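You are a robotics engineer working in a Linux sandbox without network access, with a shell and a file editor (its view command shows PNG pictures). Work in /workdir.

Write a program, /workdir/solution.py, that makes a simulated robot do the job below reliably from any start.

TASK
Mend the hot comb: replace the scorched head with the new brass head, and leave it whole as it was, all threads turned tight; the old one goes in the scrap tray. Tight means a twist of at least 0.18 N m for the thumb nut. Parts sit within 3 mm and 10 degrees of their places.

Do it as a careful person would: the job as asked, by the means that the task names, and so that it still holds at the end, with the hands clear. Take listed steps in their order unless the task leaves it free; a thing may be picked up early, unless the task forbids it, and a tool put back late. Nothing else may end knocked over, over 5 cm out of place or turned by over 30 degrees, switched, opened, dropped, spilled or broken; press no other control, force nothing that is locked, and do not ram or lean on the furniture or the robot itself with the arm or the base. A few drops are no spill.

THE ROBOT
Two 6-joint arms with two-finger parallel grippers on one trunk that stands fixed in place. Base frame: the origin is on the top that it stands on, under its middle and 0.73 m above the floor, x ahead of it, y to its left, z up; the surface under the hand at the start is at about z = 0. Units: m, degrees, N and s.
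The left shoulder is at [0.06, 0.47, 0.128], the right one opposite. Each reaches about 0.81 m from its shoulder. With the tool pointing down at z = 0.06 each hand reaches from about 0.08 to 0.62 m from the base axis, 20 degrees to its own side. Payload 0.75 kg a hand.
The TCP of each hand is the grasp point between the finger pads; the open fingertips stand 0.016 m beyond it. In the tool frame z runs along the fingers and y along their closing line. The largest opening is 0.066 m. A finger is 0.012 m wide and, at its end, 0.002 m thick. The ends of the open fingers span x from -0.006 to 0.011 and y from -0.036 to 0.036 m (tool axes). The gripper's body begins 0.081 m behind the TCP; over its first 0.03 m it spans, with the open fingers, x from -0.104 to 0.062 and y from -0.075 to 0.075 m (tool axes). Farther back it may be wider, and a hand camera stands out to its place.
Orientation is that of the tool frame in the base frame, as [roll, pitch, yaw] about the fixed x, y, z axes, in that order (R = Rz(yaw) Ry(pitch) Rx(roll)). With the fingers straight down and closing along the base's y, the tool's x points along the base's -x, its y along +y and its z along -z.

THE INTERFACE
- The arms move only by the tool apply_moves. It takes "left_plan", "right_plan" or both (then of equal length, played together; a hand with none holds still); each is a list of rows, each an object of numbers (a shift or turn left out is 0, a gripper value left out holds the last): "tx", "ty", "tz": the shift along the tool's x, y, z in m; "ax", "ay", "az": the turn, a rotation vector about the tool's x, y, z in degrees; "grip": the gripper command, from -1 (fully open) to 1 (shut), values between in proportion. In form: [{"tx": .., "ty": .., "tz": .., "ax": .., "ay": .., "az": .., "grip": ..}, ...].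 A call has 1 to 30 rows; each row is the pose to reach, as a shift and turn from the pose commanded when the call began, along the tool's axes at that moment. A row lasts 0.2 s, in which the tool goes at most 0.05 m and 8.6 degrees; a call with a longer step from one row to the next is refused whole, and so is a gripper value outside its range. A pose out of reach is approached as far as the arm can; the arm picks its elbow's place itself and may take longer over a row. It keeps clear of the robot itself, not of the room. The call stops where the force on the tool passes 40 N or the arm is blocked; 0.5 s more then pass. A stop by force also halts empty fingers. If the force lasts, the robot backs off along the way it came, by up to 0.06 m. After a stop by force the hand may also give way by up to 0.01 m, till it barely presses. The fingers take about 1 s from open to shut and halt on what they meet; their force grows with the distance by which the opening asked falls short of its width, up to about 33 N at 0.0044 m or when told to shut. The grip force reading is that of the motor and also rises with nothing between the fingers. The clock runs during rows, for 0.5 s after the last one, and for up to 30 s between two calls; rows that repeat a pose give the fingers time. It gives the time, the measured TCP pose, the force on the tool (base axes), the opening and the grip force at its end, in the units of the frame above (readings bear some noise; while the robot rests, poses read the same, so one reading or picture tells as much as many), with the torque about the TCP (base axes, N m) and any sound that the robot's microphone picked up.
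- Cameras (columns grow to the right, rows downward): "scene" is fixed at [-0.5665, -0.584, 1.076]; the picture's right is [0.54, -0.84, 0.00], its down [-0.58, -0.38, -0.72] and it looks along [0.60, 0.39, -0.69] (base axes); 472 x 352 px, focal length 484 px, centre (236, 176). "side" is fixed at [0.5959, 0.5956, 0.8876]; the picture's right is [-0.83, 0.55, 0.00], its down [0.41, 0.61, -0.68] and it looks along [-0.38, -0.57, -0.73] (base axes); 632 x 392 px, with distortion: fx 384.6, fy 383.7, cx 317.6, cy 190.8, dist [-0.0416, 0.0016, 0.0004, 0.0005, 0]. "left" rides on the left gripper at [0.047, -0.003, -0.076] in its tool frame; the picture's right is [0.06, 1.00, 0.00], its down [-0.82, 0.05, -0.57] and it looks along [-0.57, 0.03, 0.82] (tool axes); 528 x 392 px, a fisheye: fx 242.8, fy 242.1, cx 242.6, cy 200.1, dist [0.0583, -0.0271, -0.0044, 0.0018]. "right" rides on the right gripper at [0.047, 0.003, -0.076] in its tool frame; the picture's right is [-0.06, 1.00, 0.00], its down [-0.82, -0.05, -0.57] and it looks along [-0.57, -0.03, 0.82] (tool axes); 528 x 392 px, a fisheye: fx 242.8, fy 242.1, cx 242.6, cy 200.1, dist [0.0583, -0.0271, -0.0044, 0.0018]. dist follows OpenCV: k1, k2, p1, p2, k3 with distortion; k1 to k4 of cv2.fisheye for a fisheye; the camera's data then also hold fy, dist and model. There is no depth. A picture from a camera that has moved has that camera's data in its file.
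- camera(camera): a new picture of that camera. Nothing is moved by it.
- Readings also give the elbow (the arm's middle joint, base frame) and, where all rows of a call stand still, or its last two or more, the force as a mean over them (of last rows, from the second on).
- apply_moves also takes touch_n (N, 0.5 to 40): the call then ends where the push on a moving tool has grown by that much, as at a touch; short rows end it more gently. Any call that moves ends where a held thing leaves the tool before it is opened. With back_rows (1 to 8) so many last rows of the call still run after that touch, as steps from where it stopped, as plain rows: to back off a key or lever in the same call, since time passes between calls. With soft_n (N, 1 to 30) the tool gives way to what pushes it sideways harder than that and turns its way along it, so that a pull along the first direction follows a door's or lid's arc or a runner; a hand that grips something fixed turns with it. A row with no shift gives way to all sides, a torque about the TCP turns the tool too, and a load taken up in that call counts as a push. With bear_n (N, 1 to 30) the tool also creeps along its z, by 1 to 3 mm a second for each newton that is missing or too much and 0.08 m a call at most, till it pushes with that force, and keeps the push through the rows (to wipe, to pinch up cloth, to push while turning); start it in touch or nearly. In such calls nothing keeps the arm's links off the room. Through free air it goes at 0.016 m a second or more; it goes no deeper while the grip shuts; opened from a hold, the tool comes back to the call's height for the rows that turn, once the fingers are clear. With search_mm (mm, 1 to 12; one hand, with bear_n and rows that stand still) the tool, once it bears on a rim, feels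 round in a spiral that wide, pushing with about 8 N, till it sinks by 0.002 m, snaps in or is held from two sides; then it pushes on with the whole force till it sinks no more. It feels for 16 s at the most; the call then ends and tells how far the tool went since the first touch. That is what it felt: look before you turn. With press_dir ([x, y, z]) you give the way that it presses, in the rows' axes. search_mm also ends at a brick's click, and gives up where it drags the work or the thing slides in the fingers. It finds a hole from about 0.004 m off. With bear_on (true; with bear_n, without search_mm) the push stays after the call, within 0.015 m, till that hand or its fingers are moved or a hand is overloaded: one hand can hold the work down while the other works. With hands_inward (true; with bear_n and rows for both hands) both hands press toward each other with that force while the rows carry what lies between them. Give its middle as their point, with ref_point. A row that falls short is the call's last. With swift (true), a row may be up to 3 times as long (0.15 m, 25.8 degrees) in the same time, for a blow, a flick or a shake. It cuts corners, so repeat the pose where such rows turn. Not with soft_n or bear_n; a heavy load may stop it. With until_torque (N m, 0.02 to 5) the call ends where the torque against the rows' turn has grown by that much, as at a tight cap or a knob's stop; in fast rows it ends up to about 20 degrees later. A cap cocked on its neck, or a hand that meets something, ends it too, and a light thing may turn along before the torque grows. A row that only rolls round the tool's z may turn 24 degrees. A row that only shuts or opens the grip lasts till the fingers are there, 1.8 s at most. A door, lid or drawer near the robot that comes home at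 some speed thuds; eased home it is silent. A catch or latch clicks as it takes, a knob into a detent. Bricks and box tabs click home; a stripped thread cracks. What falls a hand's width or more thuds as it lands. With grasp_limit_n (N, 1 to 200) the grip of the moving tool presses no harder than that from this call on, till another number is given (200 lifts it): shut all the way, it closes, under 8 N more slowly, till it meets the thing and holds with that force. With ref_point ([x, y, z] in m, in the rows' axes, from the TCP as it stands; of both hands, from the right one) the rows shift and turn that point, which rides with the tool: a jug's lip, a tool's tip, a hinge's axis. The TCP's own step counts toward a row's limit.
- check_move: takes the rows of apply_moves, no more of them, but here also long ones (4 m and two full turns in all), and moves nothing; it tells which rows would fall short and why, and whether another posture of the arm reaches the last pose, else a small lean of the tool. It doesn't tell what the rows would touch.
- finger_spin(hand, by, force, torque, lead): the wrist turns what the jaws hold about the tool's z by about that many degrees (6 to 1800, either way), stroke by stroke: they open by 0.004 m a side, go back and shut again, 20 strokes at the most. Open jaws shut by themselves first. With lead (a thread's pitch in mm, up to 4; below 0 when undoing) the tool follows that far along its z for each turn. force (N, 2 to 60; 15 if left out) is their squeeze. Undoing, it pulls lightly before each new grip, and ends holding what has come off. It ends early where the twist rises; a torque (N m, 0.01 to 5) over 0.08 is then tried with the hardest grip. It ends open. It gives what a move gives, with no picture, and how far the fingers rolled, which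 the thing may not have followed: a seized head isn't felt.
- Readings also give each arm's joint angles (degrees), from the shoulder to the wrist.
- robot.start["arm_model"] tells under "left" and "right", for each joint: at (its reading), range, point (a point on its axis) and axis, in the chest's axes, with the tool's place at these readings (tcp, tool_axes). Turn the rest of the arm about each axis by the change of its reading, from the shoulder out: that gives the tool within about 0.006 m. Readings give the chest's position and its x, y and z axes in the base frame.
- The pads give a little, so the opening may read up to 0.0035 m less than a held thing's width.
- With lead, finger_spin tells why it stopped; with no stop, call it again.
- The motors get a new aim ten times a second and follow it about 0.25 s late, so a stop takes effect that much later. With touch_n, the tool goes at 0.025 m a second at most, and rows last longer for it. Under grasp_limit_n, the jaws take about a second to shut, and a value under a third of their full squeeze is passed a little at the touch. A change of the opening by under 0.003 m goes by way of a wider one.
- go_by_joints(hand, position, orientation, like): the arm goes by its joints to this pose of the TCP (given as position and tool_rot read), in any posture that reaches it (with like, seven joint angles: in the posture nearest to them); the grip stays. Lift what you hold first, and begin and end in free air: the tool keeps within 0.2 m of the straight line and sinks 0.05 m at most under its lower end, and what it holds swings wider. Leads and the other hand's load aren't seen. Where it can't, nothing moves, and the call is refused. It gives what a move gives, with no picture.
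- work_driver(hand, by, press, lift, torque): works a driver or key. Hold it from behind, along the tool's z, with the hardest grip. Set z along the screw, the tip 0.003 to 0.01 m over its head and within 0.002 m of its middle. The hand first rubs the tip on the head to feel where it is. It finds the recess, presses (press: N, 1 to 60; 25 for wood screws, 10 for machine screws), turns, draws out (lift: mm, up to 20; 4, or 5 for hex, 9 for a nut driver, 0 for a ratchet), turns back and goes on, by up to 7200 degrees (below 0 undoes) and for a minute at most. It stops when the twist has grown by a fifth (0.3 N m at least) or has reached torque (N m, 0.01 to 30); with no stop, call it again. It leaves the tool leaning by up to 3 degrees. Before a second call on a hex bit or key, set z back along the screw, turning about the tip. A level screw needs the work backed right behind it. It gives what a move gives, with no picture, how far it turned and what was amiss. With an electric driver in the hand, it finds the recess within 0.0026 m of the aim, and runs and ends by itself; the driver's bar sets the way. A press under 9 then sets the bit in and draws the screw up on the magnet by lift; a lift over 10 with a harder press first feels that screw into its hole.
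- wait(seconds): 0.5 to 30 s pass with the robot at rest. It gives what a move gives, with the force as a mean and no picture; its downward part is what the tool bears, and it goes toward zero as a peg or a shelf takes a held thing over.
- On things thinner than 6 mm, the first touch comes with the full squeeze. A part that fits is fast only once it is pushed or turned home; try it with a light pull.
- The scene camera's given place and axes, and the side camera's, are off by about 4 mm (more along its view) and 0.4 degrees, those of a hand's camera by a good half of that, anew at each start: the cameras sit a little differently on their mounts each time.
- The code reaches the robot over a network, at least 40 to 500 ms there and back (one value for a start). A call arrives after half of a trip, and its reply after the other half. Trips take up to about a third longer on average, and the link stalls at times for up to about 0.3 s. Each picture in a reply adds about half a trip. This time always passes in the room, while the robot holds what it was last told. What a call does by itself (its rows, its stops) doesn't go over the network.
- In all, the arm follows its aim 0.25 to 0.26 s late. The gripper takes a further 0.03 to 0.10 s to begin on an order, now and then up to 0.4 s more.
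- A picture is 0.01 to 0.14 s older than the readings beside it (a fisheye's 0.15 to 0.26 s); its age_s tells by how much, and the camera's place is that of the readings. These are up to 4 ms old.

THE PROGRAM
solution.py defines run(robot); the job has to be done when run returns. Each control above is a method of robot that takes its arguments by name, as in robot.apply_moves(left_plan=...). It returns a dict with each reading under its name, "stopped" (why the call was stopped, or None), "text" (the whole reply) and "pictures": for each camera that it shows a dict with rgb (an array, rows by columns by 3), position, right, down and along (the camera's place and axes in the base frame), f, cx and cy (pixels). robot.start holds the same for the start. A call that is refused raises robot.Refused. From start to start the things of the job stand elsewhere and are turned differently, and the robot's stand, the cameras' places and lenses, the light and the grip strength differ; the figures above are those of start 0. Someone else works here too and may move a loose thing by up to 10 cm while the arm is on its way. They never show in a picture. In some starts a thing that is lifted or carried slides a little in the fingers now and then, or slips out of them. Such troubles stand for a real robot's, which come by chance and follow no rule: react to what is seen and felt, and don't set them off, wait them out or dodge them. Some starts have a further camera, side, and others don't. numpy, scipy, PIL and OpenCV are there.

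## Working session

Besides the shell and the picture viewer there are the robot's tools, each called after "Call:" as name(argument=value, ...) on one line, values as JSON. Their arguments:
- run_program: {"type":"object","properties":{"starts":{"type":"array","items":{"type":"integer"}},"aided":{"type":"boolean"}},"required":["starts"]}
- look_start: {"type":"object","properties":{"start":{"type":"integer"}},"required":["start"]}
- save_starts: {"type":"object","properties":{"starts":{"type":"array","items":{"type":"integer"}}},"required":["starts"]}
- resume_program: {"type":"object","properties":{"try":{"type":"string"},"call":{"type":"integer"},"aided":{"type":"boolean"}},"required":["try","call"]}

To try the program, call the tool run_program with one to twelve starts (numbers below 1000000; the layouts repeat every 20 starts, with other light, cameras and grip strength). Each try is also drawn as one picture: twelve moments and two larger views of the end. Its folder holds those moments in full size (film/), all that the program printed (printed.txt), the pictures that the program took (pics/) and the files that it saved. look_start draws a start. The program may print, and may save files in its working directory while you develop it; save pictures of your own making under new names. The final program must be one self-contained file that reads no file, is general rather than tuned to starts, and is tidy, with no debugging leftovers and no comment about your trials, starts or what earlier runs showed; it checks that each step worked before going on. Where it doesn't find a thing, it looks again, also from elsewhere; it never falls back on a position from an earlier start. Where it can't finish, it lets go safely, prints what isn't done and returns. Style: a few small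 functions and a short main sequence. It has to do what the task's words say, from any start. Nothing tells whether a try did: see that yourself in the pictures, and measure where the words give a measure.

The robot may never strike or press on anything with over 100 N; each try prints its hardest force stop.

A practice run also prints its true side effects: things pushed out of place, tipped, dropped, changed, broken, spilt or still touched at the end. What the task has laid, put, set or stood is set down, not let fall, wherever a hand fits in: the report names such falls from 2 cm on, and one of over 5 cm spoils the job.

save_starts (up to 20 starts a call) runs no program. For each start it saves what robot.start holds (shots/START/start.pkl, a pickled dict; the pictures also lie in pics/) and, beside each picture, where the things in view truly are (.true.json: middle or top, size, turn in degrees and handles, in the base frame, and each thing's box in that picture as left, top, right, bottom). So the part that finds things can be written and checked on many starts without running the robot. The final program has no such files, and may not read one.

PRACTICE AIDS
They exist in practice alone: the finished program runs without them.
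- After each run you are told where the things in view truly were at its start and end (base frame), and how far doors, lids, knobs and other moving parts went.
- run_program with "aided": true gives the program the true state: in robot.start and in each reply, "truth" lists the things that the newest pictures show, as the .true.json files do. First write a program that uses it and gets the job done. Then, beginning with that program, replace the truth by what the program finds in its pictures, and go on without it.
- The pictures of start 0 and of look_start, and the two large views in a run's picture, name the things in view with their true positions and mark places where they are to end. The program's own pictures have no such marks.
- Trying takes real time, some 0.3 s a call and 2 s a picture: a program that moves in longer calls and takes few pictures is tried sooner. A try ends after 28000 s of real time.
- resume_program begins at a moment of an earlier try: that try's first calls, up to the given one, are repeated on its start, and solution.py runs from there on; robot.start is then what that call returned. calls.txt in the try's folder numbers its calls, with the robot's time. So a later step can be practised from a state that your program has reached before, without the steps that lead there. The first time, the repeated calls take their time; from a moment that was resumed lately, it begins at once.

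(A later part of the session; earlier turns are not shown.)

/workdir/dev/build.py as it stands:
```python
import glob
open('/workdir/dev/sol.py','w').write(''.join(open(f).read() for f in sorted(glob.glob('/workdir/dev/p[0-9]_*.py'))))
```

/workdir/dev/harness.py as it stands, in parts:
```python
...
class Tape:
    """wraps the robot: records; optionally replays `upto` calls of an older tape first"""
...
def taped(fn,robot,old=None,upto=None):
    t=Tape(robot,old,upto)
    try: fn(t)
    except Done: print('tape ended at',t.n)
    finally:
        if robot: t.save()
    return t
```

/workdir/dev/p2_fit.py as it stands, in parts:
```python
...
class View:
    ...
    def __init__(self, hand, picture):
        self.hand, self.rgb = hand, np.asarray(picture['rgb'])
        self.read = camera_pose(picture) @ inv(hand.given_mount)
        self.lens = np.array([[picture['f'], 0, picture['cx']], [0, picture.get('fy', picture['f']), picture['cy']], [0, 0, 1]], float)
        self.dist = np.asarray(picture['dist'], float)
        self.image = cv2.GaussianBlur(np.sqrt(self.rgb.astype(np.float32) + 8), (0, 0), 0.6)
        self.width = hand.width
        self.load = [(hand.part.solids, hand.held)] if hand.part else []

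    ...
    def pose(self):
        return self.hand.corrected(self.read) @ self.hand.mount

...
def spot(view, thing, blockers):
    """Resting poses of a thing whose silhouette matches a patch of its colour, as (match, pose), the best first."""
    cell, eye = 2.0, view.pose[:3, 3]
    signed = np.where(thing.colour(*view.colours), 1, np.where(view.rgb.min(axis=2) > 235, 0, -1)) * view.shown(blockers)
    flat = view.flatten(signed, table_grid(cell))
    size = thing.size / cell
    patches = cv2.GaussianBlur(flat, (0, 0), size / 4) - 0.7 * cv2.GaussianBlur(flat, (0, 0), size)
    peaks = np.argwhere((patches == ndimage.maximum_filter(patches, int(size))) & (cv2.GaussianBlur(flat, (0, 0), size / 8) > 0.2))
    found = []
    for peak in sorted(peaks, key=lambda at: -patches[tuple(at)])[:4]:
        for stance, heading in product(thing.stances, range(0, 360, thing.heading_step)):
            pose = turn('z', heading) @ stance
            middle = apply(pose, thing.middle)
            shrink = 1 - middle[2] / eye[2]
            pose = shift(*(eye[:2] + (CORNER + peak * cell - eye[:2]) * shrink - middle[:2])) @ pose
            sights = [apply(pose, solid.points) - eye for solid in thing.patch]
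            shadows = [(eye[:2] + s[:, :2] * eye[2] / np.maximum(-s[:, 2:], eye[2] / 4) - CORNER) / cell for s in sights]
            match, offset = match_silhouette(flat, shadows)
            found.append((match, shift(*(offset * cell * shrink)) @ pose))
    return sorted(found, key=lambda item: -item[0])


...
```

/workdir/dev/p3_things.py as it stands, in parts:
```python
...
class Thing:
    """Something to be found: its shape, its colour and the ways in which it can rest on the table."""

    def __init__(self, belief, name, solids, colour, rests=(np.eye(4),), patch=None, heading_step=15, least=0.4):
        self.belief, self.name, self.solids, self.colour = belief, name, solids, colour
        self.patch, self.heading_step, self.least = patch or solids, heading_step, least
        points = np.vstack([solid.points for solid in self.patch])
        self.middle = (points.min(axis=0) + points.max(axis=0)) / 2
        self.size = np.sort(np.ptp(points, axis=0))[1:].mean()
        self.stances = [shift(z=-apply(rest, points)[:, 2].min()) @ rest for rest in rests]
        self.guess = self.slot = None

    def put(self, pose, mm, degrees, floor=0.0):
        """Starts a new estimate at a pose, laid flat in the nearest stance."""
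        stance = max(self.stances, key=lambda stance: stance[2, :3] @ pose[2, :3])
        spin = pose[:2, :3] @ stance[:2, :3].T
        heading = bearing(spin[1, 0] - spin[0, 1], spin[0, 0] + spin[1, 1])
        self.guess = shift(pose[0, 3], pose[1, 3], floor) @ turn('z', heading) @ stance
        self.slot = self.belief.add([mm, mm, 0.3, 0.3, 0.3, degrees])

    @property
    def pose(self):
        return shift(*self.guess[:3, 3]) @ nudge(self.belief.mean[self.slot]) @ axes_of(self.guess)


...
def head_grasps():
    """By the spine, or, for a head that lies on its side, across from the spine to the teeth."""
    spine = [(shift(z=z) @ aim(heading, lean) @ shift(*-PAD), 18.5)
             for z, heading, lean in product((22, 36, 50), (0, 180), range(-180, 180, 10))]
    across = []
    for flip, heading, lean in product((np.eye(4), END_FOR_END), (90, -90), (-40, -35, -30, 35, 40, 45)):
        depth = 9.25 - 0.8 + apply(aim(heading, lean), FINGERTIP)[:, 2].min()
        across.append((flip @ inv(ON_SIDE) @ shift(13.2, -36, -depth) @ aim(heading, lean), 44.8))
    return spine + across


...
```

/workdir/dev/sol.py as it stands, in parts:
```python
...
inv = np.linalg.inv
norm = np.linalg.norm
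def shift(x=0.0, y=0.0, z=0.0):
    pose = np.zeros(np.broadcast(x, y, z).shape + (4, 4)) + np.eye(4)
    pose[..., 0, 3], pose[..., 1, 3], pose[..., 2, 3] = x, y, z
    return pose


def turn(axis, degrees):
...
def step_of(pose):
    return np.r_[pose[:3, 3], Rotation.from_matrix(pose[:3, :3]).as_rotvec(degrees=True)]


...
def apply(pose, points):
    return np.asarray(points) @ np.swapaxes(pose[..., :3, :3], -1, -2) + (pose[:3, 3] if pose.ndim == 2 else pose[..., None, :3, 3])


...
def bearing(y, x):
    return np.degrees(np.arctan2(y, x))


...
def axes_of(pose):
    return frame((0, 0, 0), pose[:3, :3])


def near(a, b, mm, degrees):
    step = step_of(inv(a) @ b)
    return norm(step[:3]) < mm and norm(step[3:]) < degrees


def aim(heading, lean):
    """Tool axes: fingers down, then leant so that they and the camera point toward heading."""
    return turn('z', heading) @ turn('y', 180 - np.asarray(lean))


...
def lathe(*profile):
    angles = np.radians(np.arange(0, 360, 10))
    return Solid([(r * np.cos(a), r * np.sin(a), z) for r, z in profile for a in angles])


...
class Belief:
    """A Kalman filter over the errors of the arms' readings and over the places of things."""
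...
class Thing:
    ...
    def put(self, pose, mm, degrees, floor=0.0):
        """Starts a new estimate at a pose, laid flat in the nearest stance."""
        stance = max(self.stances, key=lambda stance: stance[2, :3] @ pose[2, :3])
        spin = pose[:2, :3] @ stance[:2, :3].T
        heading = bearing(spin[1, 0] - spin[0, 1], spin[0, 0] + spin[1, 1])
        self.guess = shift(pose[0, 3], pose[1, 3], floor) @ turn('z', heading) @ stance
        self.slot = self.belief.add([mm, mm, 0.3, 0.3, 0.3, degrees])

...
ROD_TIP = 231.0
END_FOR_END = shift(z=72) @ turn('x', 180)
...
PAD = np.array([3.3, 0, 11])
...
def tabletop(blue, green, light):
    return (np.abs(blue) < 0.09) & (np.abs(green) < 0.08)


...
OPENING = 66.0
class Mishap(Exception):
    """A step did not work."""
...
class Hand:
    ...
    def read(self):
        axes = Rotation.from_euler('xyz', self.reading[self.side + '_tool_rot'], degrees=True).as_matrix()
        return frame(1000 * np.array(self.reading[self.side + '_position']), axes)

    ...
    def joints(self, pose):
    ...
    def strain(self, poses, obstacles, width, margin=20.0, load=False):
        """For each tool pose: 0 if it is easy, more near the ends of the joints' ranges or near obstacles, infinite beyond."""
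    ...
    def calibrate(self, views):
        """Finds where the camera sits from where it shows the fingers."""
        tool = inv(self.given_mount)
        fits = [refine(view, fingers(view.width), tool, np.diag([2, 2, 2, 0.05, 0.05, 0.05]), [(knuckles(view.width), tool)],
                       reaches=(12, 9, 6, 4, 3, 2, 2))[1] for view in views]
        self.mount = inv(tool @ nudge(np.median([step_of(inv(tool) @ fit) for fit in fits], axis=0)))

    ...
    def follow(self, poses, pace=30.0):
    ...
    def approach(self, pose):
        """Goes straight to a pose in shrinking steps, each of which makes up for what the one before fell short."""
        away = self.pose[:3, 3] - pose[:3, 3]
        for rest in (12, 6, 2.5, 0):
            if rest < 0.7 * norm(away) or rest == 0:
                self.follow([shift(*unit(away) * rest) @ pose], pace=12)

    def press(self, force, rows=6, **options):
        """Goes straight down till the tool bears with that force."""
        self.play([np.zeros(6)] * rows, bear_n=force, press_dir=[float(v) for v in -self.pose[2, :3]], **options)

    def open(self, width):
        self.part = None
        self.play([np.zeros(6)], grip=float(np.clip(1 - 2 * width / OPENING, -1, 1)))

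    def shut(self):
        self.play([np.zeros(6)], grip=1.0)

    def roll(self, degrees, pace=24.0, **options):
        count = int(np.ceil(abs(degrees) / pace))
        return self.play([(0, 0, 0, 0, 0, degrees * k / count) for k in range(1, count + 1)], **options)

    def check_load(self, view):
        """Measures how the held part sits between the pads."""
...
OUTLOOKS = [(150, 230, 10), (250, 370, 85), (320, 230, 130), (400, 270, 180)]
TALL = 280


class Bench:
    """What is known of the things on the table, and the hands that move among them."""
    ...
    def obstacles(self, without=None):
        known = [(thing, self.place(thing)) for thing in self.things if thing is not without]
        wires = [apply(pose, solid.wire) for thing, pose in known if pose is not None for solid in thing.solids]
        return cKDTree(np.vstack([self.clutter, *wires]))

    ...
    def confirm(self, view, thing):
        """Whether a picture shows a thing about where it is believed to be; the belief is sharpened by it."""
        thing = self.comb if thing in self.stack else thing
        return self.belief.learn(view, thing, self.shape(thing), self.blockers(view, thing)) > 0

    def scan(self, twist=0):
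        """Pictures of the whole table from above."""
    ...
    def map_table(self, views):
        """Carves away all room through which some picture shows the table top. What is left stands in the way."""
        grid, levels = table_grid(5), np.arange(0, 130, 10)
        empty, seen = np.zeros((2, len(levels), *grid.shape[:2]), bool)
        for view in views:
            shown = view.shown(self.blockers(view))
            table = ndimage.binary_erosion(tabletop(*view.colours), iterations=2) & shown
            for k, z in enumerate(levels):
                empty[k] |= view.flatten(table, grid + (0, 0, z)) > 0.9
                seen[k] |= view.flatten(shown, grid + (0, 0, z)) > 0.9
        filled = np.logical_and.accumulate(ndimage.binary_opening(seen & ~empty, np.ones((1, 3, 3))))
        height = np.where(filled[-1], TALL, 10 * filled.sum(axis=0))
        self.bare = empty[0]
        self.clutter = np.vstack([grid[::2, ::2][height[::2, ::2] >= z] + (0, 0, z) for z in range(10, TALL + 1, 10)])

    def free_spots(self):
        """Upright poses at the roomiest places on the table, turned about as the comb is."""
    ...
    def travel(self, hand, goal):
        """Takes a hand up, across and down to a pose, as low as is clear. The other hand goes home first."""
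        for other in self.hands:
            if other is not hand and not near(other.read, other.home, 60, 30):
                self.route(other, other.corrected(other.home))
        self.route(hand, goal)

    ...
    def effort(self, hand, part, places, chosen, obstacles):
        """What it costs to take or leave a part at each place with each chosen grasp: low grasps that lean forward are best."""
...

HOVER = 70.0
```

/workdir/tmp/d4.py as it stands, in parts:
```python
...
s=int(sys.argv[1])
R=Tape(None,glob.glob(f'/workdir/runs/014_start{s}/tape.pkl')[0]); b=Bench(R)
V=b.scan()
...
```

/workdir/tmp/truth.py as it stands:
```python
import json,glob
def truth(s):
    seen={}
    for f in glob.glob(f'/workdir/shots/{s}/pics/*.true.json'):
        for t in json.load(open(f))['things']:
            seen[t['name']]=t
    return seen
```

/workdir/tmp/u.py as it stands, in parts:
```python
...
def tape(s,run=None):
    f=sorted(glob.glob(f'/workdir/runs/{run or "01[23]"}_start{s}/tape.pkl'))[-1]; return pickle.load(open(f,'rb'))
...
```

View /workdir/tmp/a.png

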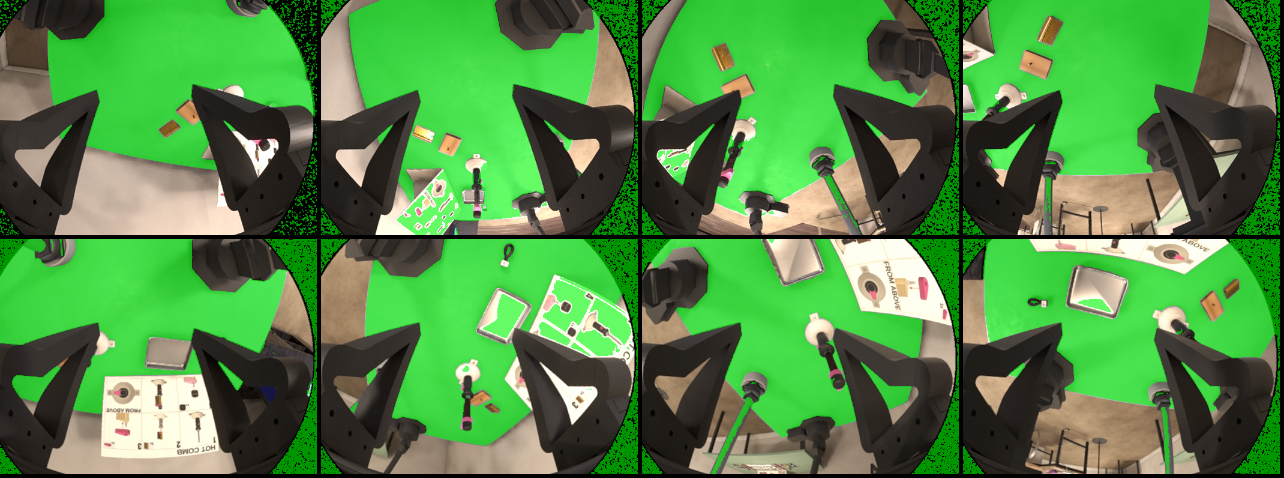

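```bash
cd /workdir; python - <<'EOF'
p='dev/p3_things.py'; s=open(p).read()
s=s.replace("(np.abs(blue) < 0.09) & (np.abs(green) < 0.08)","(np.abs(blue) < 0.09) & (np.abs(green) < 0.08) & (light > -0.6)")
open(p,'w').write(s)
p='dev/p2_fit.py'; s=open(p).read()
s=s.replace("        self.width = hand.width\n","        self.glare = self.rgb.min(axis=2) > 235\n        self.width = hand.width\n")
s=s.replace("np.where(view.rgb.min(axis=2) > 235, 0, -1)","np.where(view.glare, 0, -1)")
open(p,'w').write(s)
p='dev/p5_bench.py'; s=open(p).read()
s=s.replace("binary_erosion(tabletop(*view.colours), iterations=2)","binary_erosion(tabletop(*view.colours) & ~view.glare, iterations=2)")
s=s.replace("\n\nHOVER = 70.0\n","").replace("TALL = 280\n","TALL, HOVER = 280, 70.0\nMAST = lathe((25, 0), (25, 450)).wire\n")
s=s.replace("cKDTree(np.vstack([self.clutter, *wires]))","cKDTree(np.vstack([self.clutter, MAST, *wires]))")
open(p,'w').write(s)
EOF
cat > dev/p6_job.py <<'EOF'
# ---------------------------------------------------------------- the job

def survey(bench):
    views = bench.scan()
    for hand in bench.hands:
        hand.calibrate([view for view in views if view.hand is hand])
    for thing in (bench.comb, bench.new_head, bench.tray):
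        if not bench.find(thing, views):
            raise Mishap(f'the {thing.name} is not in sight')
    bench.map_table(views)


def search(bench, thing):
    """Looks all over the table for a thing."""
    thing.guess = None
    for twist in (0, 25, -25):
        if bench.find(thing, bench.scan(twist)):
            return
    raise Mishap(f'the {thing.name} is not in sight')


def watch(bench, hand, thing):
    """Looks at a thing from close by. Returns whether it is where it was expected; if not, it is found anew."""
    view = hand.look()
    if thing is bench.comb or thing in bench.stack:
        return bench.confirm(view, thing)
    before = thing.pose
    thing.put(before, 5, 6)
    if not bench.confirm(view, thing) and not bench.find(thing, [view]):
        search(bench, thing)
        return False
    return near(before, thing.pose, 20, 15)


def take(bench, part, goals):
    """Picks a part up on its way to one of the goals. Returns the hand, and the goal or else a spot to grasp it anew."""
    if bench.place(part) is None:
        search(bench, part)
    for _ in range(5):
        hand, grasp, goal = bench.plan(part, goals)
        tool, width = part.grasps[grasp], part.widths[grasp]
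        bench.travel(hand, bench.place(part) @ tool @ shift(z=-HOVER))
        if watch(bench, hand, part):
            hand.open(width + 24)
            hand.follow([bench.place(part) @ tool @ shift(z=-32)], pace=15)
            if bench.confirm(hand.look(), part):
                break
            hand.follow([hand.pose @ shift(z=-HOVER)])
    else:
        raise Mishap(f'the {part.name} could not be made out')
    place = bench.place(part)
    hand.approach(place @ tool)
    hand.shut()
    if not width - 5 < hand.width < width + 2:
        let_go(hand)
        raise Mishap(f'the fingers missed the {part.name}')
    held = inv(hand.pose) @ place
    hand.part, hand.held = part, shift(y=-(held @ tool)[1, 3]) @ held
    hand.grasped, part.guess = hand.held, None
    rise = ROD_TIP + 20 - place[2, 3] if bench.stack.pop(part, None) else 30
    start = hand.pose
    hand.follow(shift(z=np.linspace(0, rise, int(rise / 10) + 1)[1:]) @ start, pace=8)
    hand.check_load(hand.look())
    return hand, goal


def let_go(hand):
    hand.open(hand.width + 20)
    hand.follow([hand.pose @ shift(z=-30), hand.pose @ shift(z=-HOVER)], pace=12)


def set_down(bench, hand, goal):
    part = hand.part
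    bench.travel(hand, shift(z=30) @ goal @ inv(hand.held))
    hand.check_load(hand.look())
    hand.approach(shift(z=6) @ goal @ inv(hand.held))
    hand.press(4, rows=8)
    part.put(hand.pose @ hand.held, 5, 6)
    let_go(hand)
    watch(bench, hand, part)


def slide_on(bench, hand, goal):
    """Threads the held part onto the rod, down to its seat."""
    part, flip = hand.part, inv(axes_of(bench.comb.pose)) @ axes_of(goal)
    flip = min(part.alike, key=lambda alike: norm(axes_of(alike) - flip))

    def tool(height):
        return bench.comb.pose @ shift(z=height) @ flip @ inv(hand.held)

    def height():
        return (inv(bench.comb.pose) @ hand.pose @ hand.held @ inv(flip))[2, 3]

    def look():
        hand.check_load(view := hand.look())
        view.load = [(part.solids, hand.held)]
        bench.confirm(view, bench.comb)

    bench.travel(hand, tool(ROD_TIP + 20))
    look()
    for side in (25, -25, 0):
        hand.follow([tool(ROD_TIP + 20) @ shift(y=side)], pace=15)
        look()
    hand.approach(tool(ROD_TIP + 8))
    look()
    hand.approach(tool(ROD_TIP + 1.5))
    look()
    seat = 225 if part is bench.nut else part.seat
    for _ in range(10):
        before = height()
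        hand.press(5, rows=8)
        look()
        if height() < seat + 2:
            break
        if height() > before - 3:
            hand.press(6, search_mm=4)
            look()
    else:
        raise Mishap(f'the {part.name} would not go onto the rod')
    bench.stack[part] = seat
    let_go(hand)


def straddle_nut(bench):
    """Brings open fingers round the nut, upright and on its axis, as nearly as a hand can reach so."""
    options, obstacles = [], bench.obstacles(bench.nut)
    for hand, lean in product(bench.hands, np.arange(0, 8, 0.5)):
        nut = shift(*apply(bench.comb.pose, (0, 0, 234)))
        poses = nut @ aim(hand.joints(nut @ aim(0, 0))[0], lean) @ shift(z=-8) @ turn('z', np.arange(-150, 151, 50))
        options.append((hand.strain(poses, obstacles, 40).mean() + lean, hand, lean))
    _, hand, lean = min(options, key=lambda option: option[0])

    def tool(extra=0.0):
        nut = shift(*apply(bench.comb.pose, (0, 0, 234)))
        return nut @ aim(hand.joints(nut @ aim(0, 0))[0], lean + extra) @ shift(z=-8)

    bench.travel(hand, tool(20) @ shift(z=-HOVER))
    hand.open(OPENING)
    bench.confirm(hand.look(), bench.comb)
    hand.follow([tool(10) @ shift(z=-25), tool() @ shift(z=-4)], pace=15)
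    for degrees in (-90, 180, -90):
        hand.roll(degrees)
        bench.confirm(hand.look(), bench.comb)
    hand.approach(tool())
    hand.approach(tool())
    return hand, tool(20) @ shift(z=-HOVER)


def unscrew(bench, turns):
    hand, away = straddle_nut(bench)
    for _ in range(int(np.ceil(turns * 360 / 320))):
        hand.open(42)
        hand.roll(160 - hand.joints(hand.read)[5])
        hand.shut()
        hand.roll(-320)
    bench.stack[bench.nut] = 225
    hand.open(OPENING)
    hand.roll(-hand.joints(hand.read)[5])
    hand.follow([away], pace=15)


def bring(bench, part, goals, finish):
    for _ in range(4):
        hand, goal = take(bench, part, goals)
        if any(np.array_equal(goal, wanted) for wanted in goals):
            return finish(bench, hand, goal)
        set_down(bench, hand, goal)


def on_comb(bench, part):
    return bench.comb.pose @ shift(z=225 if part is bench.nut else part.seat) @ part.alike


def in_tray(bench):
    return bench.tray.pose @ shift(z=4) @ turn('z', np.arange(0, 360, 15)) @ shift(x=-13)


EOF
python dev/build.py
cat > dev/dbg.py <<'EOF'
import sys; sys.path.insert(0,'/workdir/dev')
import sol
from sol import *
from harness import taped, Tape
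np.set_printoptions(precision=1,suppress=True,linewidth=200)
NAMES={'comb':'thumb nut'}
def hook(robot):
    def stamp(): return '[%d]'%robot.n
    def wrap(obj,name,after):
        f=getattr(obj,name); f=getattr(f,'orig',f)
        def g(*a,**k):
            r=f(*a,**k); after(r,*a,**k); return r
        g.orig=f; setattr(obj,name,g)
    def tr(name):
        t=robot.truth.get(name)
        return None if t is None else (1000*np.array(t['centre'])).round(), t and t['yaw'], t and t.get('tilt')
    def conf(r,b,view,thing):
        th=b.comb if thing in b.stack else thing
        p=th.pose; print(stamp(),'  see',th.name,'%.2f'%b.belief.last[0],'|x| %.1f'%b.belief.last[1],'at',p[:3,3],'yaw %.1f'%bearing(p[1,0],p[0,0]),'dhand',step_of(inv(b.belief.last[2])@inv(view.pose)@p))
    wrap(Bench,'confirm',conf)
    f=getattr(Belief.learn,'orig',Belief.learn)
    def learn(s,view,thing,*a,**k):
        before=inv(view.pose)@thing.pose; r=f(s,view,thing,*a,**k); s.last=(sol.LAST[0],norm(sol.LAST[2]),before); return r
    learn.orig=f; Belief.learn=learn
    def bf(r,*a,**k): sol.LAST=r
    wrap(sol,'best_fit',bf)
    def plan(r,b,part,goals):
        h,g,goal=r; T=b.place(part)@part.grasps[g]; G=goal@part.grasps[g]
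        print(stamp(),'PLAN',part.name,h.side,'w',part.widths[g],'pick',T[:3,3],'lean %.0f'%bearing(-T[2,0],-T[2,2]),'hd %.0f'%bearing(T[0,1]*-1,T[1,1]),'goal',goal[:3,3],'lean %.0f'%bearing(-G[2,0],-G[2,2]),'hd %.0f'%bearing(G[0,1]*-1,G[1,1]),'direct' if any(np.array_equal(goal,w) for w in goals) else 'DETOUR')
    wrap(Bench,'plan',plan)
    def find(r,b,thing,views): print(stamp(),'find',thing.name,len(views),r,thing.pose[:3,3] if r else '',apply(thing.pose,thing.middle) if r else '','truth',tr(NAMES.get(thing.name,thing.name)))
    wrap(Bench,'find',find)
    def load(r,h,view):
        p=inv(B[0].comb.pose)@h.pose@h.held
        print(stamp(),'  load %.2f'%sol.LAST[0],'slip',step_of(inv(shift(*PAD))@h.held@inv(h.grasped)@shift(*PAD)),'in comb',step_of(p) if p[2,2]>0 else step_of(p@END_FOR_END),'mid',apply(h.pose@h.held,h.part.middle),'truth',tr(h.part.name))
    wrap(Hand,'check_load',load)
    def rd(tag):
        def f(r,h,*a,**k):
            R=h.reading; print(stamp(),' ',tag,a if tag!='approach' else step_of(inv(a[0])@h.pose),k or '','t',R['time'],'p',h.pose[:3,3],'w %.1f'%h.width,'F',R[h.side+'_force'],'M',R[h.side+'_moment'],(R['stopped'] or '')[:110],[l for l in R['text'].split('\n') if not l.startswith(('left','right','chest','time','stopped'))] or '')
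        return f
    for n in ('press','shut','approach','roll'): wrap(Hand,n,rd(n))
    B=[]
    wrap(Bench,'__init__',lambda r,b,*a:B.append(b))
    def mis(r,e,*a): print(stamp(),'MISHAP',a)
    Mishap.__init__=lambda e,*a:mis(0,e,*a)
EOF
cat > solution.py <<'EOF'
import sys; sys.path.insert(0,'/workdir/dev')
from dbg import *
def main(robot):
    hook(robot)
    b=Bench(robot)
    survey(b)
    unscrew(b,7.5)
    bring(b,b.nut,b.free_spots(),set_down)
    bring(b,b.guard,b.free_spots(),set_down)
    bring(b,b.old_head,in_tray(b),set_down)
    bring(b,b.new_head,on_comb(b,b.new_head),slide_on)
    bring(b,b.guard,on_comb(b,b.guard),slide_on)
    bring(b,b.nut,on_comb(b,b.nut),slide_on)
def run(robot): taped(main,robot)
EOF
cd tmp; cat > d5.py <<'EOF'
# dry planning on the survey tapes
from u import *
from dbg import *
import time
for s in map(int,sys.argv[1:]):
    R=Tape(None,glob.glob(f'/workdir/runs/014_start{s}/tape.pkl')[0]); hook(R); b=Bench(R)
    survey(b); print('START',s)
    def mv(part,goals):
        for _ in range(3):
            t0=time.time(); h,g,goal=b.plan(part,goals); b.stack.pop(part,None)
            direct=any(np.array_equal(goal,w) for w in goals)
            if goal[2,3]>100: b.stack[part]=part.seat; part.guess=None
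            else: part.put(goal,1,1)
            if time.time()-t0>2: print('   slow %.1f'%(time.time()-t0))
            if direct: break
    mv(b.nut,b.free_spots()); mv(b.guard,b.free_spots()); mv(b.old_head,in_tray(b))
    for p in (b.new_head,b.guard,b.nut): mv(p,on_comb(b,p))
EOF
(python d5.py 40 41 42 45 46 > o1.txt 2>&1 &  python d5.py 49 50 52 56 > o2.txt 2>&1; wait); cat o1.txt o2.txt | grep -v find
```

```text
START 40
[23] PLAN thumb nut right w 26.0 pick [179.8  -6.4 240.4] lean 30 hd 80 goal [ 250. -190.    0.] lean 30 hd 120 direct
[23] PLAN heat guard right w 26.5 pick [179.8  -6.3 226.9] lean 30 hd 80 goal [ 340. -130.    0.] lean 30 hd 120 direct
[23] PLAN scorched head left w 18.5 pick [181.    1.  167.8] lean 40 hd -100 goal [239.3 249.7   3.9] lean 40 hd -115 direct
[23] MISHAP ('no hand can get at the brass head',)
Traceback (most recent call last):
  File "/workdir/tmp/d5.py", line 17, in <module>
    for p in (b.new_head,b.guard,b.nut): mv(p,on_comb(b,p))
                                         ~~^^^^^^^^^^^^^^^^
  File "/workdir/tmp/d5.py", line 10, in mv
    t0=time.time(); h,g,goal=b.plan(part,goals); b.stack.pop(part,None)
                             ~~~~~~^^^^^^^^^^^^
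  File "/workdir/dev/dbg.py", line 12, in g
    r=f(*a,**k); after(r,*a,**k); return r
  File "/workdir/dev/sol.py", line 784, in plan
    raise Mishap(f'no hand can get at the {part.name}')
sol.Mishap: no hand can get at the brass head
START 49
[23] PLAN thumb nut right w 26.0 pick [311.   45.  240.3] lean 30 hd 79 goal [ 220. -130.    0.] lean 30 hd 120 direct
[23] PLAN heat guard right w 26.5 pick [311.1  45.1 226.8] lean 30 hd 79 goal [160. 170.   0.] lean 30 hd 75 direct
   slow 2.4
[23] PLAN scorched head left w 18.5 pick [312.8  52.2 167.7] lean 40 hd -101 goal [366.4 304.8   3.9] lean 40 hd -72 direct
[23] PLAN brass head right w 44.8 pick [ 483.  -162.6   15. ] lean -30 hd -40 goal [ 100. -130.   72.] lean 60 hd 18 DETOUR
[23] PLAN brass head right w 44.8 pick [  69.8 -153.7   15.1] lean -30 hd 18 goal [ 340. -220.   72.] lean 60 hd -27 DETOUR
[23] PLAN brass head right w 44.8 pick [ 301.9 -215.4   15.1] lean -30 hd -27 goal [ 100. -130.   72.] lean 60 hd 18 DETOUR
[23] PLAN heat guard right w 26.5 pick [159.3 167.4  19.7] lean 30 hd 75 goal [311.7  47.7 207.1] lean 30 hd 79 direct
[23] PLAN thumb nut right w 26.0 pick [ 217.7 -131.3   21.2] lean 30 hd 30 goal [311.6  47.7 225.1] lean 30 hd 79 direct
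START 50
[22] PLAN thumb nut right w 26.0 pick [135.5 -50.  240.7] lean 20 hd 80 goal [  40. -220.    0.] lean 20 hd 165 direct
[22] PLAN heat guard right w 26.5 pick [135.5 -49.9 227.2] lean 20 hd 80 goal [ 370. -100.    0.] lean 20 hd 75 direct
[22] PLAN scorched head left w 18.5 pick [136.4 -44.4 167.8] lean 40 hd -100 goal [197.7 204.9   3.9] lean 40 hd -115 direct
[22] PLAN brass head right w 18.5 pick [ 189.5 -171.2   61.3] lean 20 hd 55 goal [135.6 -48.6 135.2] lean 20 hd 80 direct
[22] PLAN heat guard right w 26.5 pick [ 369.8 -100.6   20. ] lean 20 hd 75 goal [135.6 -49.1 207.2] lean 20 hd 80 direct
[22] PLAN thumb nut right w 26.0 pick [  39.4 -219.8   21.5] lean 20 hd -15 goal [135.6 -49.3 225.2] lean 20 hd 80 direct
START 52
[22] PLAN thumb nut right w 26.0 pick [165.4 -88.5 240.6] lean 20 hd 80 goal [ 280. -250.    0.] lean 20 hd 90 direct
[22] PLAN heat guard right w 26.5 pick [165.4 -88.4 227.1] lean 20 hd 80 goal [ 370. -130.    0.] lean 20 hd 90 direct
[22] PLAN scorched head right w 18.5 pick [164.5 -91.8 167.7] lean 40 hd 80 goal [229.8 161.1   3.9] lean 40 hd 35 direct
[22] PLAN brass head right w 18.5 pick [  52.7 -316.9   33.1] lean 30 hd -11 goal [165.2 -87.1 135.2] lean 30 hd 80 direct
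[22] PLAN heat guard right w 26.5 pick [ 370.  -130.7   20. ] lean 20 hd 90 goal [165.4 -87.6 207.2] lean 20 hd 80 direct
[22] PLAN thumb nut right w 26.0 pick [ 279.4 -249.7   21.5] lean 20 hd -30 goal [165.5 -87.7 225.2] lean 20 hd 80 direct
START 56
[22] PLAN thumb nut right w 26.0 pick [208.3  14.4 240.2] lean 30 hd 81 goal [ 370. -100.    0.] lean 30 hd 120 direct
[22] PLAN heat guard right w 26.5 pick [208.3  14.5 226.7] lean 30 hd 81 goal [ 70. 170.   0.] lean 30 hd 120 direct
[22] PLAN scorched head left w 18.5 pick [209.5  22.  167.6] lean 40 hd -99 goal [268.5 275.    3.9] lean 40 hd -129 direct
[22] MISHAP ('no hand can get at the brass head',)
Traceback (most recent call last):
  File "/workdir/tmp/d5.py", line 17, in <module>
    for p in (b.new_head,b.guard,b.nut): mv(p,on_comb(b,p))
                                         ~~^^^^^^^^^^^^^^^^
  File "/workdir/tmp/d5.py", line 10, in mv
    t0=time.time(); h,g,goal=b.plan(part,goals); b.stack.pop(part,None)
                             ~~~~~~^^^^^^^^^^^^
  File "/workdir/dev/dbg.py", line 12, in g
    r=f(*a,**k); after(r,*a,**k); return r
  File "/workdir/dev/sol.py", line 784, in plan
    raise Mishap(f'no hand can get at the {part.name}')
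sol.Mishap: no hand can get at the brass head
```

```bash
cd /workdir; python - <<'EOF'
p='dev/p3_things.py'; s=open(p).read()
s=s.replace('''        stance = max(self.stances, key=lambda stance: stance[2, :3] @ pose[2, :3])
''','''        pose, stance = max(product(pose @ self.alike, self.stances), key=lambda pair: round(pair[0][2, :3] @ pair[1][2, :3], 3))
''')
s=s.replace('''    """Something to be found: its shape, its colour and the ways in which it can rest on the table."""
''','''    """Something to be found: its shape, its colour and the ways in which it can rest on the table."""
    alike = np.eye(4)[None]
''')
s=s.replace("(-40, -35, -30, 35, 40, 45)","(-40, -35, -30, -15, 0, 15, 35, 40, 45)")
open(p,'w').write(s)
EOF
python dev/build.py; cd tmp; cat > d6.py <<'EOF'
from u import *
from dbg import *
s=int(sys.argv[1])
R=Tape(None,glob.glob(f'/workdir/runs/014_start{s}/tape.pkl')[0]); b=Bench(R); survey(b)
p=b.new_head; ob=b.obstacles(p); P=b.place(p); print(P)
for h in b.hands:
    c=b.effort(h,p,P[None],np.arange(len(p.grasps)),ob)[0]
    for g in np.argsort(c)[:14]:
        T=P@p.grasps[g]; print(h.side,g,'%.1f'%c[g],T[:3,3],'lean %.0f'%bearing(-T[2,0],-T[2,2]),'hd %.0f'%bearing(T[0,1]*-1,T[1,1]),h.joints(T),[h.strain(x[None],ob,min(66,p.widths[g]+20)) for x in (T,T@shift(z=-70),shift(z=30)@T)])
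EOF
python d6.py 40 > o1.txt & python d6.py 56; wait; cat o1.txt
```

```text
[[  0.    0.9   0.5 107.5]
 [ -0.   -0.5   0.9 -48.3]
 [  1.   -0.    0.    9.3]
 [  0.    0.    0.    1. ]]
right 208 0.9 [131.4  -2.9  20.7] lean 10 hd 62 [82.8 36.8 84.4 -4.6 49.5 23.2] [array([0.]), array([0.]), array([0.1])]
right 136 1.0 [124.9 -15.3  20.7] lean 10 hd 62 [83.4 34.7 88.  -4.8 48.1 24.1] [array([0.2]), array([0.1]), array([0.])]
right 209 1.2 [130.5  -4.7  20.8] lean 20 hd 62 [ 84.5  32.5  93.7 -12.8  35.8  31.5] [array([0.6]), array([0.1]), array([0.])]
right 63 1.3 [119.3 -25.9  20.3] lean 0 hd 62 [82.4 37.9 82.   0.  60.1 20.1] [array([0.3]), array([0.]), array([0.])]
right 64 1.4 [118.3 -27.7  20.7] lean 10 hd 62 [84.1 32.7 91.4 -5.1 46.8 25.1] [array([0.5]), array([0.1]), array([0.1])]
right 65 1.7 [117.4 -29.4  20.7] lean 20 hd 62 [ 86.1  28.7 100.1 -14.4  33.7  34.7] [array([1.]), array([0.]), array([0.1])]
right 135 1.9 [125.8 -13.5  20.3] lean 0 hd 62 [81.8 40.1 78.2  0.  61.7 19.5] [array([0.2]), array([0.3]), array([0.3])]
right 137 1.9 [123.9 -17.   20.7] lean 20 hd 62 [ 85.3  30.6  96.9 -13.6  34.7  33. ] [array([1.1]), array([0.1]), array([0.1])]
right 152 2.1 [128.4  -8.6  19.5] lean -10 hd -118 [  83.1   35.9   86.1   -4.7   48.7 -156.4] [array([0.3]), array([0.2]), array([0.2])]
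right 9 2.2 [116.2 -31.8  20.3] lean -0 hd -118 [  82.7   36.9   83.7    0.    59.4 -159.6] [array([0.5]), array([0.3]), array([0.3])]
right 80 2.3 [121.8 -21.   19.5] lean -10 hd -118 [  83.7   33.9   89.6   -4.9   47.3 -155.4] [array([0.5]), array([0.2]), array([0.1])]
right 81 2.3 [122.7 -19.4  20.3] lean -0 hd -118 [  82.1   39.    80.     0.    61.  -160.2] [array([0.4]), array([0.4]), array([0.4])]
right 8 2.5 [115.3 -33.4  19.5] lean -10 hd -118 [  84.5   31.9   93.    -5.2   46.  -154.4] [array([0.6]), array([0.2]), array([0.2])]
right 7 2.8 [114.5 -34.9  18.5] lean -20 hd -118 [  86.5   28.1  101.5  -15.    32.9 -144.4] [array([0.6]), array([0.]), array([0.1])]
left 208 0.9 [131.4  -2.9  20.7] lean 10 hd 62 [ -83.7   48.5   63.7    5.7   76.2 -147.7] [array([0.]), array([0.]), array([0.1])]
left 136 1.0 [124.9 -15.3  20.7] lean 10 hd 62 [ -84.6   50.8   59.5    5.6   78.2 -148.4] [array([0.2]), array([0.1]), array([0.])]
left 81 1.2 [122.7 -19.4  20.3] lean -0 hd -118 [-82.7  45.7  68.1  -0.   66.2  35.1] [array([0.]), array([0.1]), array([0.1])]
left 209 1.2 [130.5  -4.7  20.8] lean 20 hd 62 [ -85.9   55.3   52.8   10.4   89.1 -149.8] [array([0.6]), array([0.1]), array([0.])]
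left 9 1.3 [116.2 -31.8  20.3] lean -0 hd -118 [-83.6  47.9  64.2  -0.   67.9  34.2] [array([0.2]), array([0.]), array([0.])]
left 63 1.3 [119.3 -25.9  20.3] lean 0 hd 62 [ -83.2   46.9   66.1   -0.    67.1 -145.4] [array([0.3]), array([0.]), array([0.])]
left 64 1.4 [118.3 -27.7  20.7] lean 10 hd 62 [ -85.4   53.2   54.9    5.4   80.4 -149. ] [array([0.5]), array([0.1]), array([0.1])]
left 152 1.7 [128.4  -8.6  19.5] lean -10 hd -118 [-84.1  49.6  61.9   5.6  77.   31.9] [array([0.1]), array([0.]), array([0.])]
left 135 1.9 [125.8 -13.5  20.3] lean 0 hd 62 [ -82.2   44.8   69.9   -0.    65.4 -144.5] [array([0.2]), array([0.3]), array([0.3])]
left 137 2.0 [123.9 -17.   20.7] lean 20 hd 62 [ -86.6   58.1   47.6   10.2   91.6 -150.1] [array([1.1]), array([0.2]), array([0.1])]
left 80 2.0 [121.8 -21.   19.5] lean -10 hd -118 [-85.   52.   57.5   5.5  79.   31.3] [array([0.4]), array([0.1]), array([0.])]
left 8 2.3 [115.3 -33.4  19.5] lean -10 hd -118 [-85.8  54.5  52.7   5.3  81.3  30.8] [array([0.5]), array([0.1]), array([0.1])]
left 153 3.0 [129.2  -7.   20.3] lean -0 hd -118 [-81.7  43.7  71.8  -0.   64.5  36. ] [array([0.4]), array([0.8]), array([0.8])]
left 151 3.2 [127.6 -10.1  18.5] lean -20 hd -118 [-86.2  56.7  50.7  10.3  89.9  30. ] [array([0.9]), array([0.1]), array([0.1])]
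[[   1.     0.2   -0.1   74.7]
 [  -0.1   -0.    -1.  -214.1]
 [  -0.2    1.    -0.     9.2]
 [   0.     0.     0.     1. ]]
right 220 1.1 [  84.  -251.3   16.2] lean 0 hd 84 [ 83.7   2.4 134.    0.   43.5  -0.2] [array([0.2]), array([0.]), array([0.])]
right 219 3.0 [  84.  -251.3   16.1] lean -15 hd 84 [ 83.8  12.2 124.2  -0.   58.5  -0.1] [array([1.3]), array([0.]), array([0.])]
right 218 109.4 [  84.  -251.3   15. ] lean -30 hd 84 [ 83.8  22.7 115.   -0.   72.2  -0.1] [array([106.2]), array([0.]), array([0.4])]
right 217 115.2 [  84.  -251.3   14.4] lean -35 hd 84 [ 83.8  26.2 112.1  -0.   76.6  -0.1] [array([110.7]), array([0.]), array([1.2])]
right 216 220.9 [  84.  -251.3   13.7] lean -40 hd 84 [ 83.8  29.7 109.3  -0.1  80.9  -0.1] [array([113.9]), array([0.]), array([103.2])]
right 221 309.7 [  84.  -251.3   17.8] lean 15 hd 84 [ 83.7  -6.6 144.    0.2  27.5  -0.3] [array([104.5]), array([102.2]), array([102.5])]
right 0 inf [  70.3 -224.7    9.8] lean 90 hd -96 [  85.9   64.8   81.     2.5  124.1 -100.6] [array([inf]), array([inf]), array([inf])]
right 1 inf [  72.3 -224.5    9.4] lean 100 hd -96 [ 81.3  65.7  81.1   8.8 124.8 -97.1] [array([inf]), array([inf]), array([inf])]
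right 8 inf [  82.9 -231.9    7. ] lean 170 hd -96 [ 49.1  64.3 104.6  47.3 109.5 -83.9] [array([298.9]), array([inf]), array([169.5])]
right 9 inf [  83.4 -233.9    6.8] lean 180 hd -96 [ 44.7  63.7 110.2  52.  105.9 -85.1] [array([303.]), array([inf]), array([171.7])]
right 2 inf [  74.2 -224.7    9. ] lean 110 hd -96 [ 76.7  66.3  82.2  15.1 124.7 -93.5] [array([inf]), array([inf]), array([inf])]
right 3 inf [  76.1 -225.2    8.6] lean 120 hd -96 [ 72.   66.6  84.1  21.2 123.6 -90.2] [array([inf]), array([inf]), array([inf])]
right 4 inf [  77.9 -226.     8.2] lean 130 hd -96 [ 67.4  66.5  86.9  27.  121.8 -87.5] [array([inf]), array([inf]), array([inf])]
right 5 inf [  79.5 -227.1    7.8] lean 140 hd -96 [ 62.8  66.2  90.5  32.5 119.4 -85.4] [array([267.7]), array([inf]), array([inf])]
left 233 215.8 [  84.  -251.3   17.6] lean 45 hd -96 [-86.1  71.3  31.6 -12.9  33.3  17.9] [array([110.1]), array([0.1]), array([104.8])]
left 0 inf [  70.3 -224.7    9.8] lean 90 hd -96 [ -86.3   71.1   65.1 -166.6   47.  -111.2] [array([inf]), array([inf]), array([inf])]
left 2 inf [  74.2 -224.7    9. ] lean 110 hd -96 [ -78.9   77.8   53.4 -134.1   56.3 -134.1] [array([inf]), array([252.7]), array([164.2])]
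left 1 inf [  72.3 -224.5    9.4] lean 100 hd -96 [ -82.4   73.7   61.  -149.2   51.2 -123.2] [array([224.4]), array([232.8]), array([152.7])]
left 4 inf [  77.9 -226.     8.2] lean 130 hd -96 [ -74.    94.7   19.1 -109.8   67.7 -159.6] [array([inf]), array([inf]), array([inf])]
left 5 inf [  79.5 -227.1    7.8] lean 140 hd -96 [ -72.7  103.9    0.  -103.4   75.8 -170.9] [array([inf]), array([inf]), array([inf])]
left 6 inf [  80.9 -228.5    7.5] lean 150 hd -96 [ -72.   103.5    0.  -101.6   86.2 -171.6] [array([inf]), array([inf]), array([inf])]
left 3 inf [  76.1 -225.2    8.6] lean 120 hd -96 [ -76.1   83.8   41.3 -121.1   62.  -145.2] [array([inf]), array([inf]), array([inf])]
left 8 inf [  82.9 -231.9    7. ] lean 170 hd -96 [ -72.4  102.6    0.   -98.9  105.5 -172.2] [array([inf]), array([inf]), array([inf])]
left 9 inf [  83.4 -233.9    6.8] lean 180 hd -96 [ -73.3  102.1    0.   -97.8  114.5 -172.1] [array([inf]), array([inf]), array([inf])]
left 10 inf [  83.6 -235.9    6.8] lean -170 hd -96 [ -74.5  101.6    0.   -96.7  123.2 -171.7] [array([inf]), array([inf]), array([inf])]
left 11 inf [  83.5 -237.8    6.7] lean -160 hd -96 [ -76.   101.1    0.   -95.4  131.6 -171.1] [array([inf]), array([inf]), array([inf])]
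left 12 inf [  83.  -239.8    6.8] lean -150 hd -96 [ -77.7  100.5    0.   -93.8  139.7 -170. ] [array([inf]), array([inf]), array([inf])]
left 13 inf [  82.2 -241.6    6.9] lean -140 hd -96 [ -79.6  100.     0.   -91.5  147.6 -168.2] [array([inf]), array([inf]), array([inf])]
```

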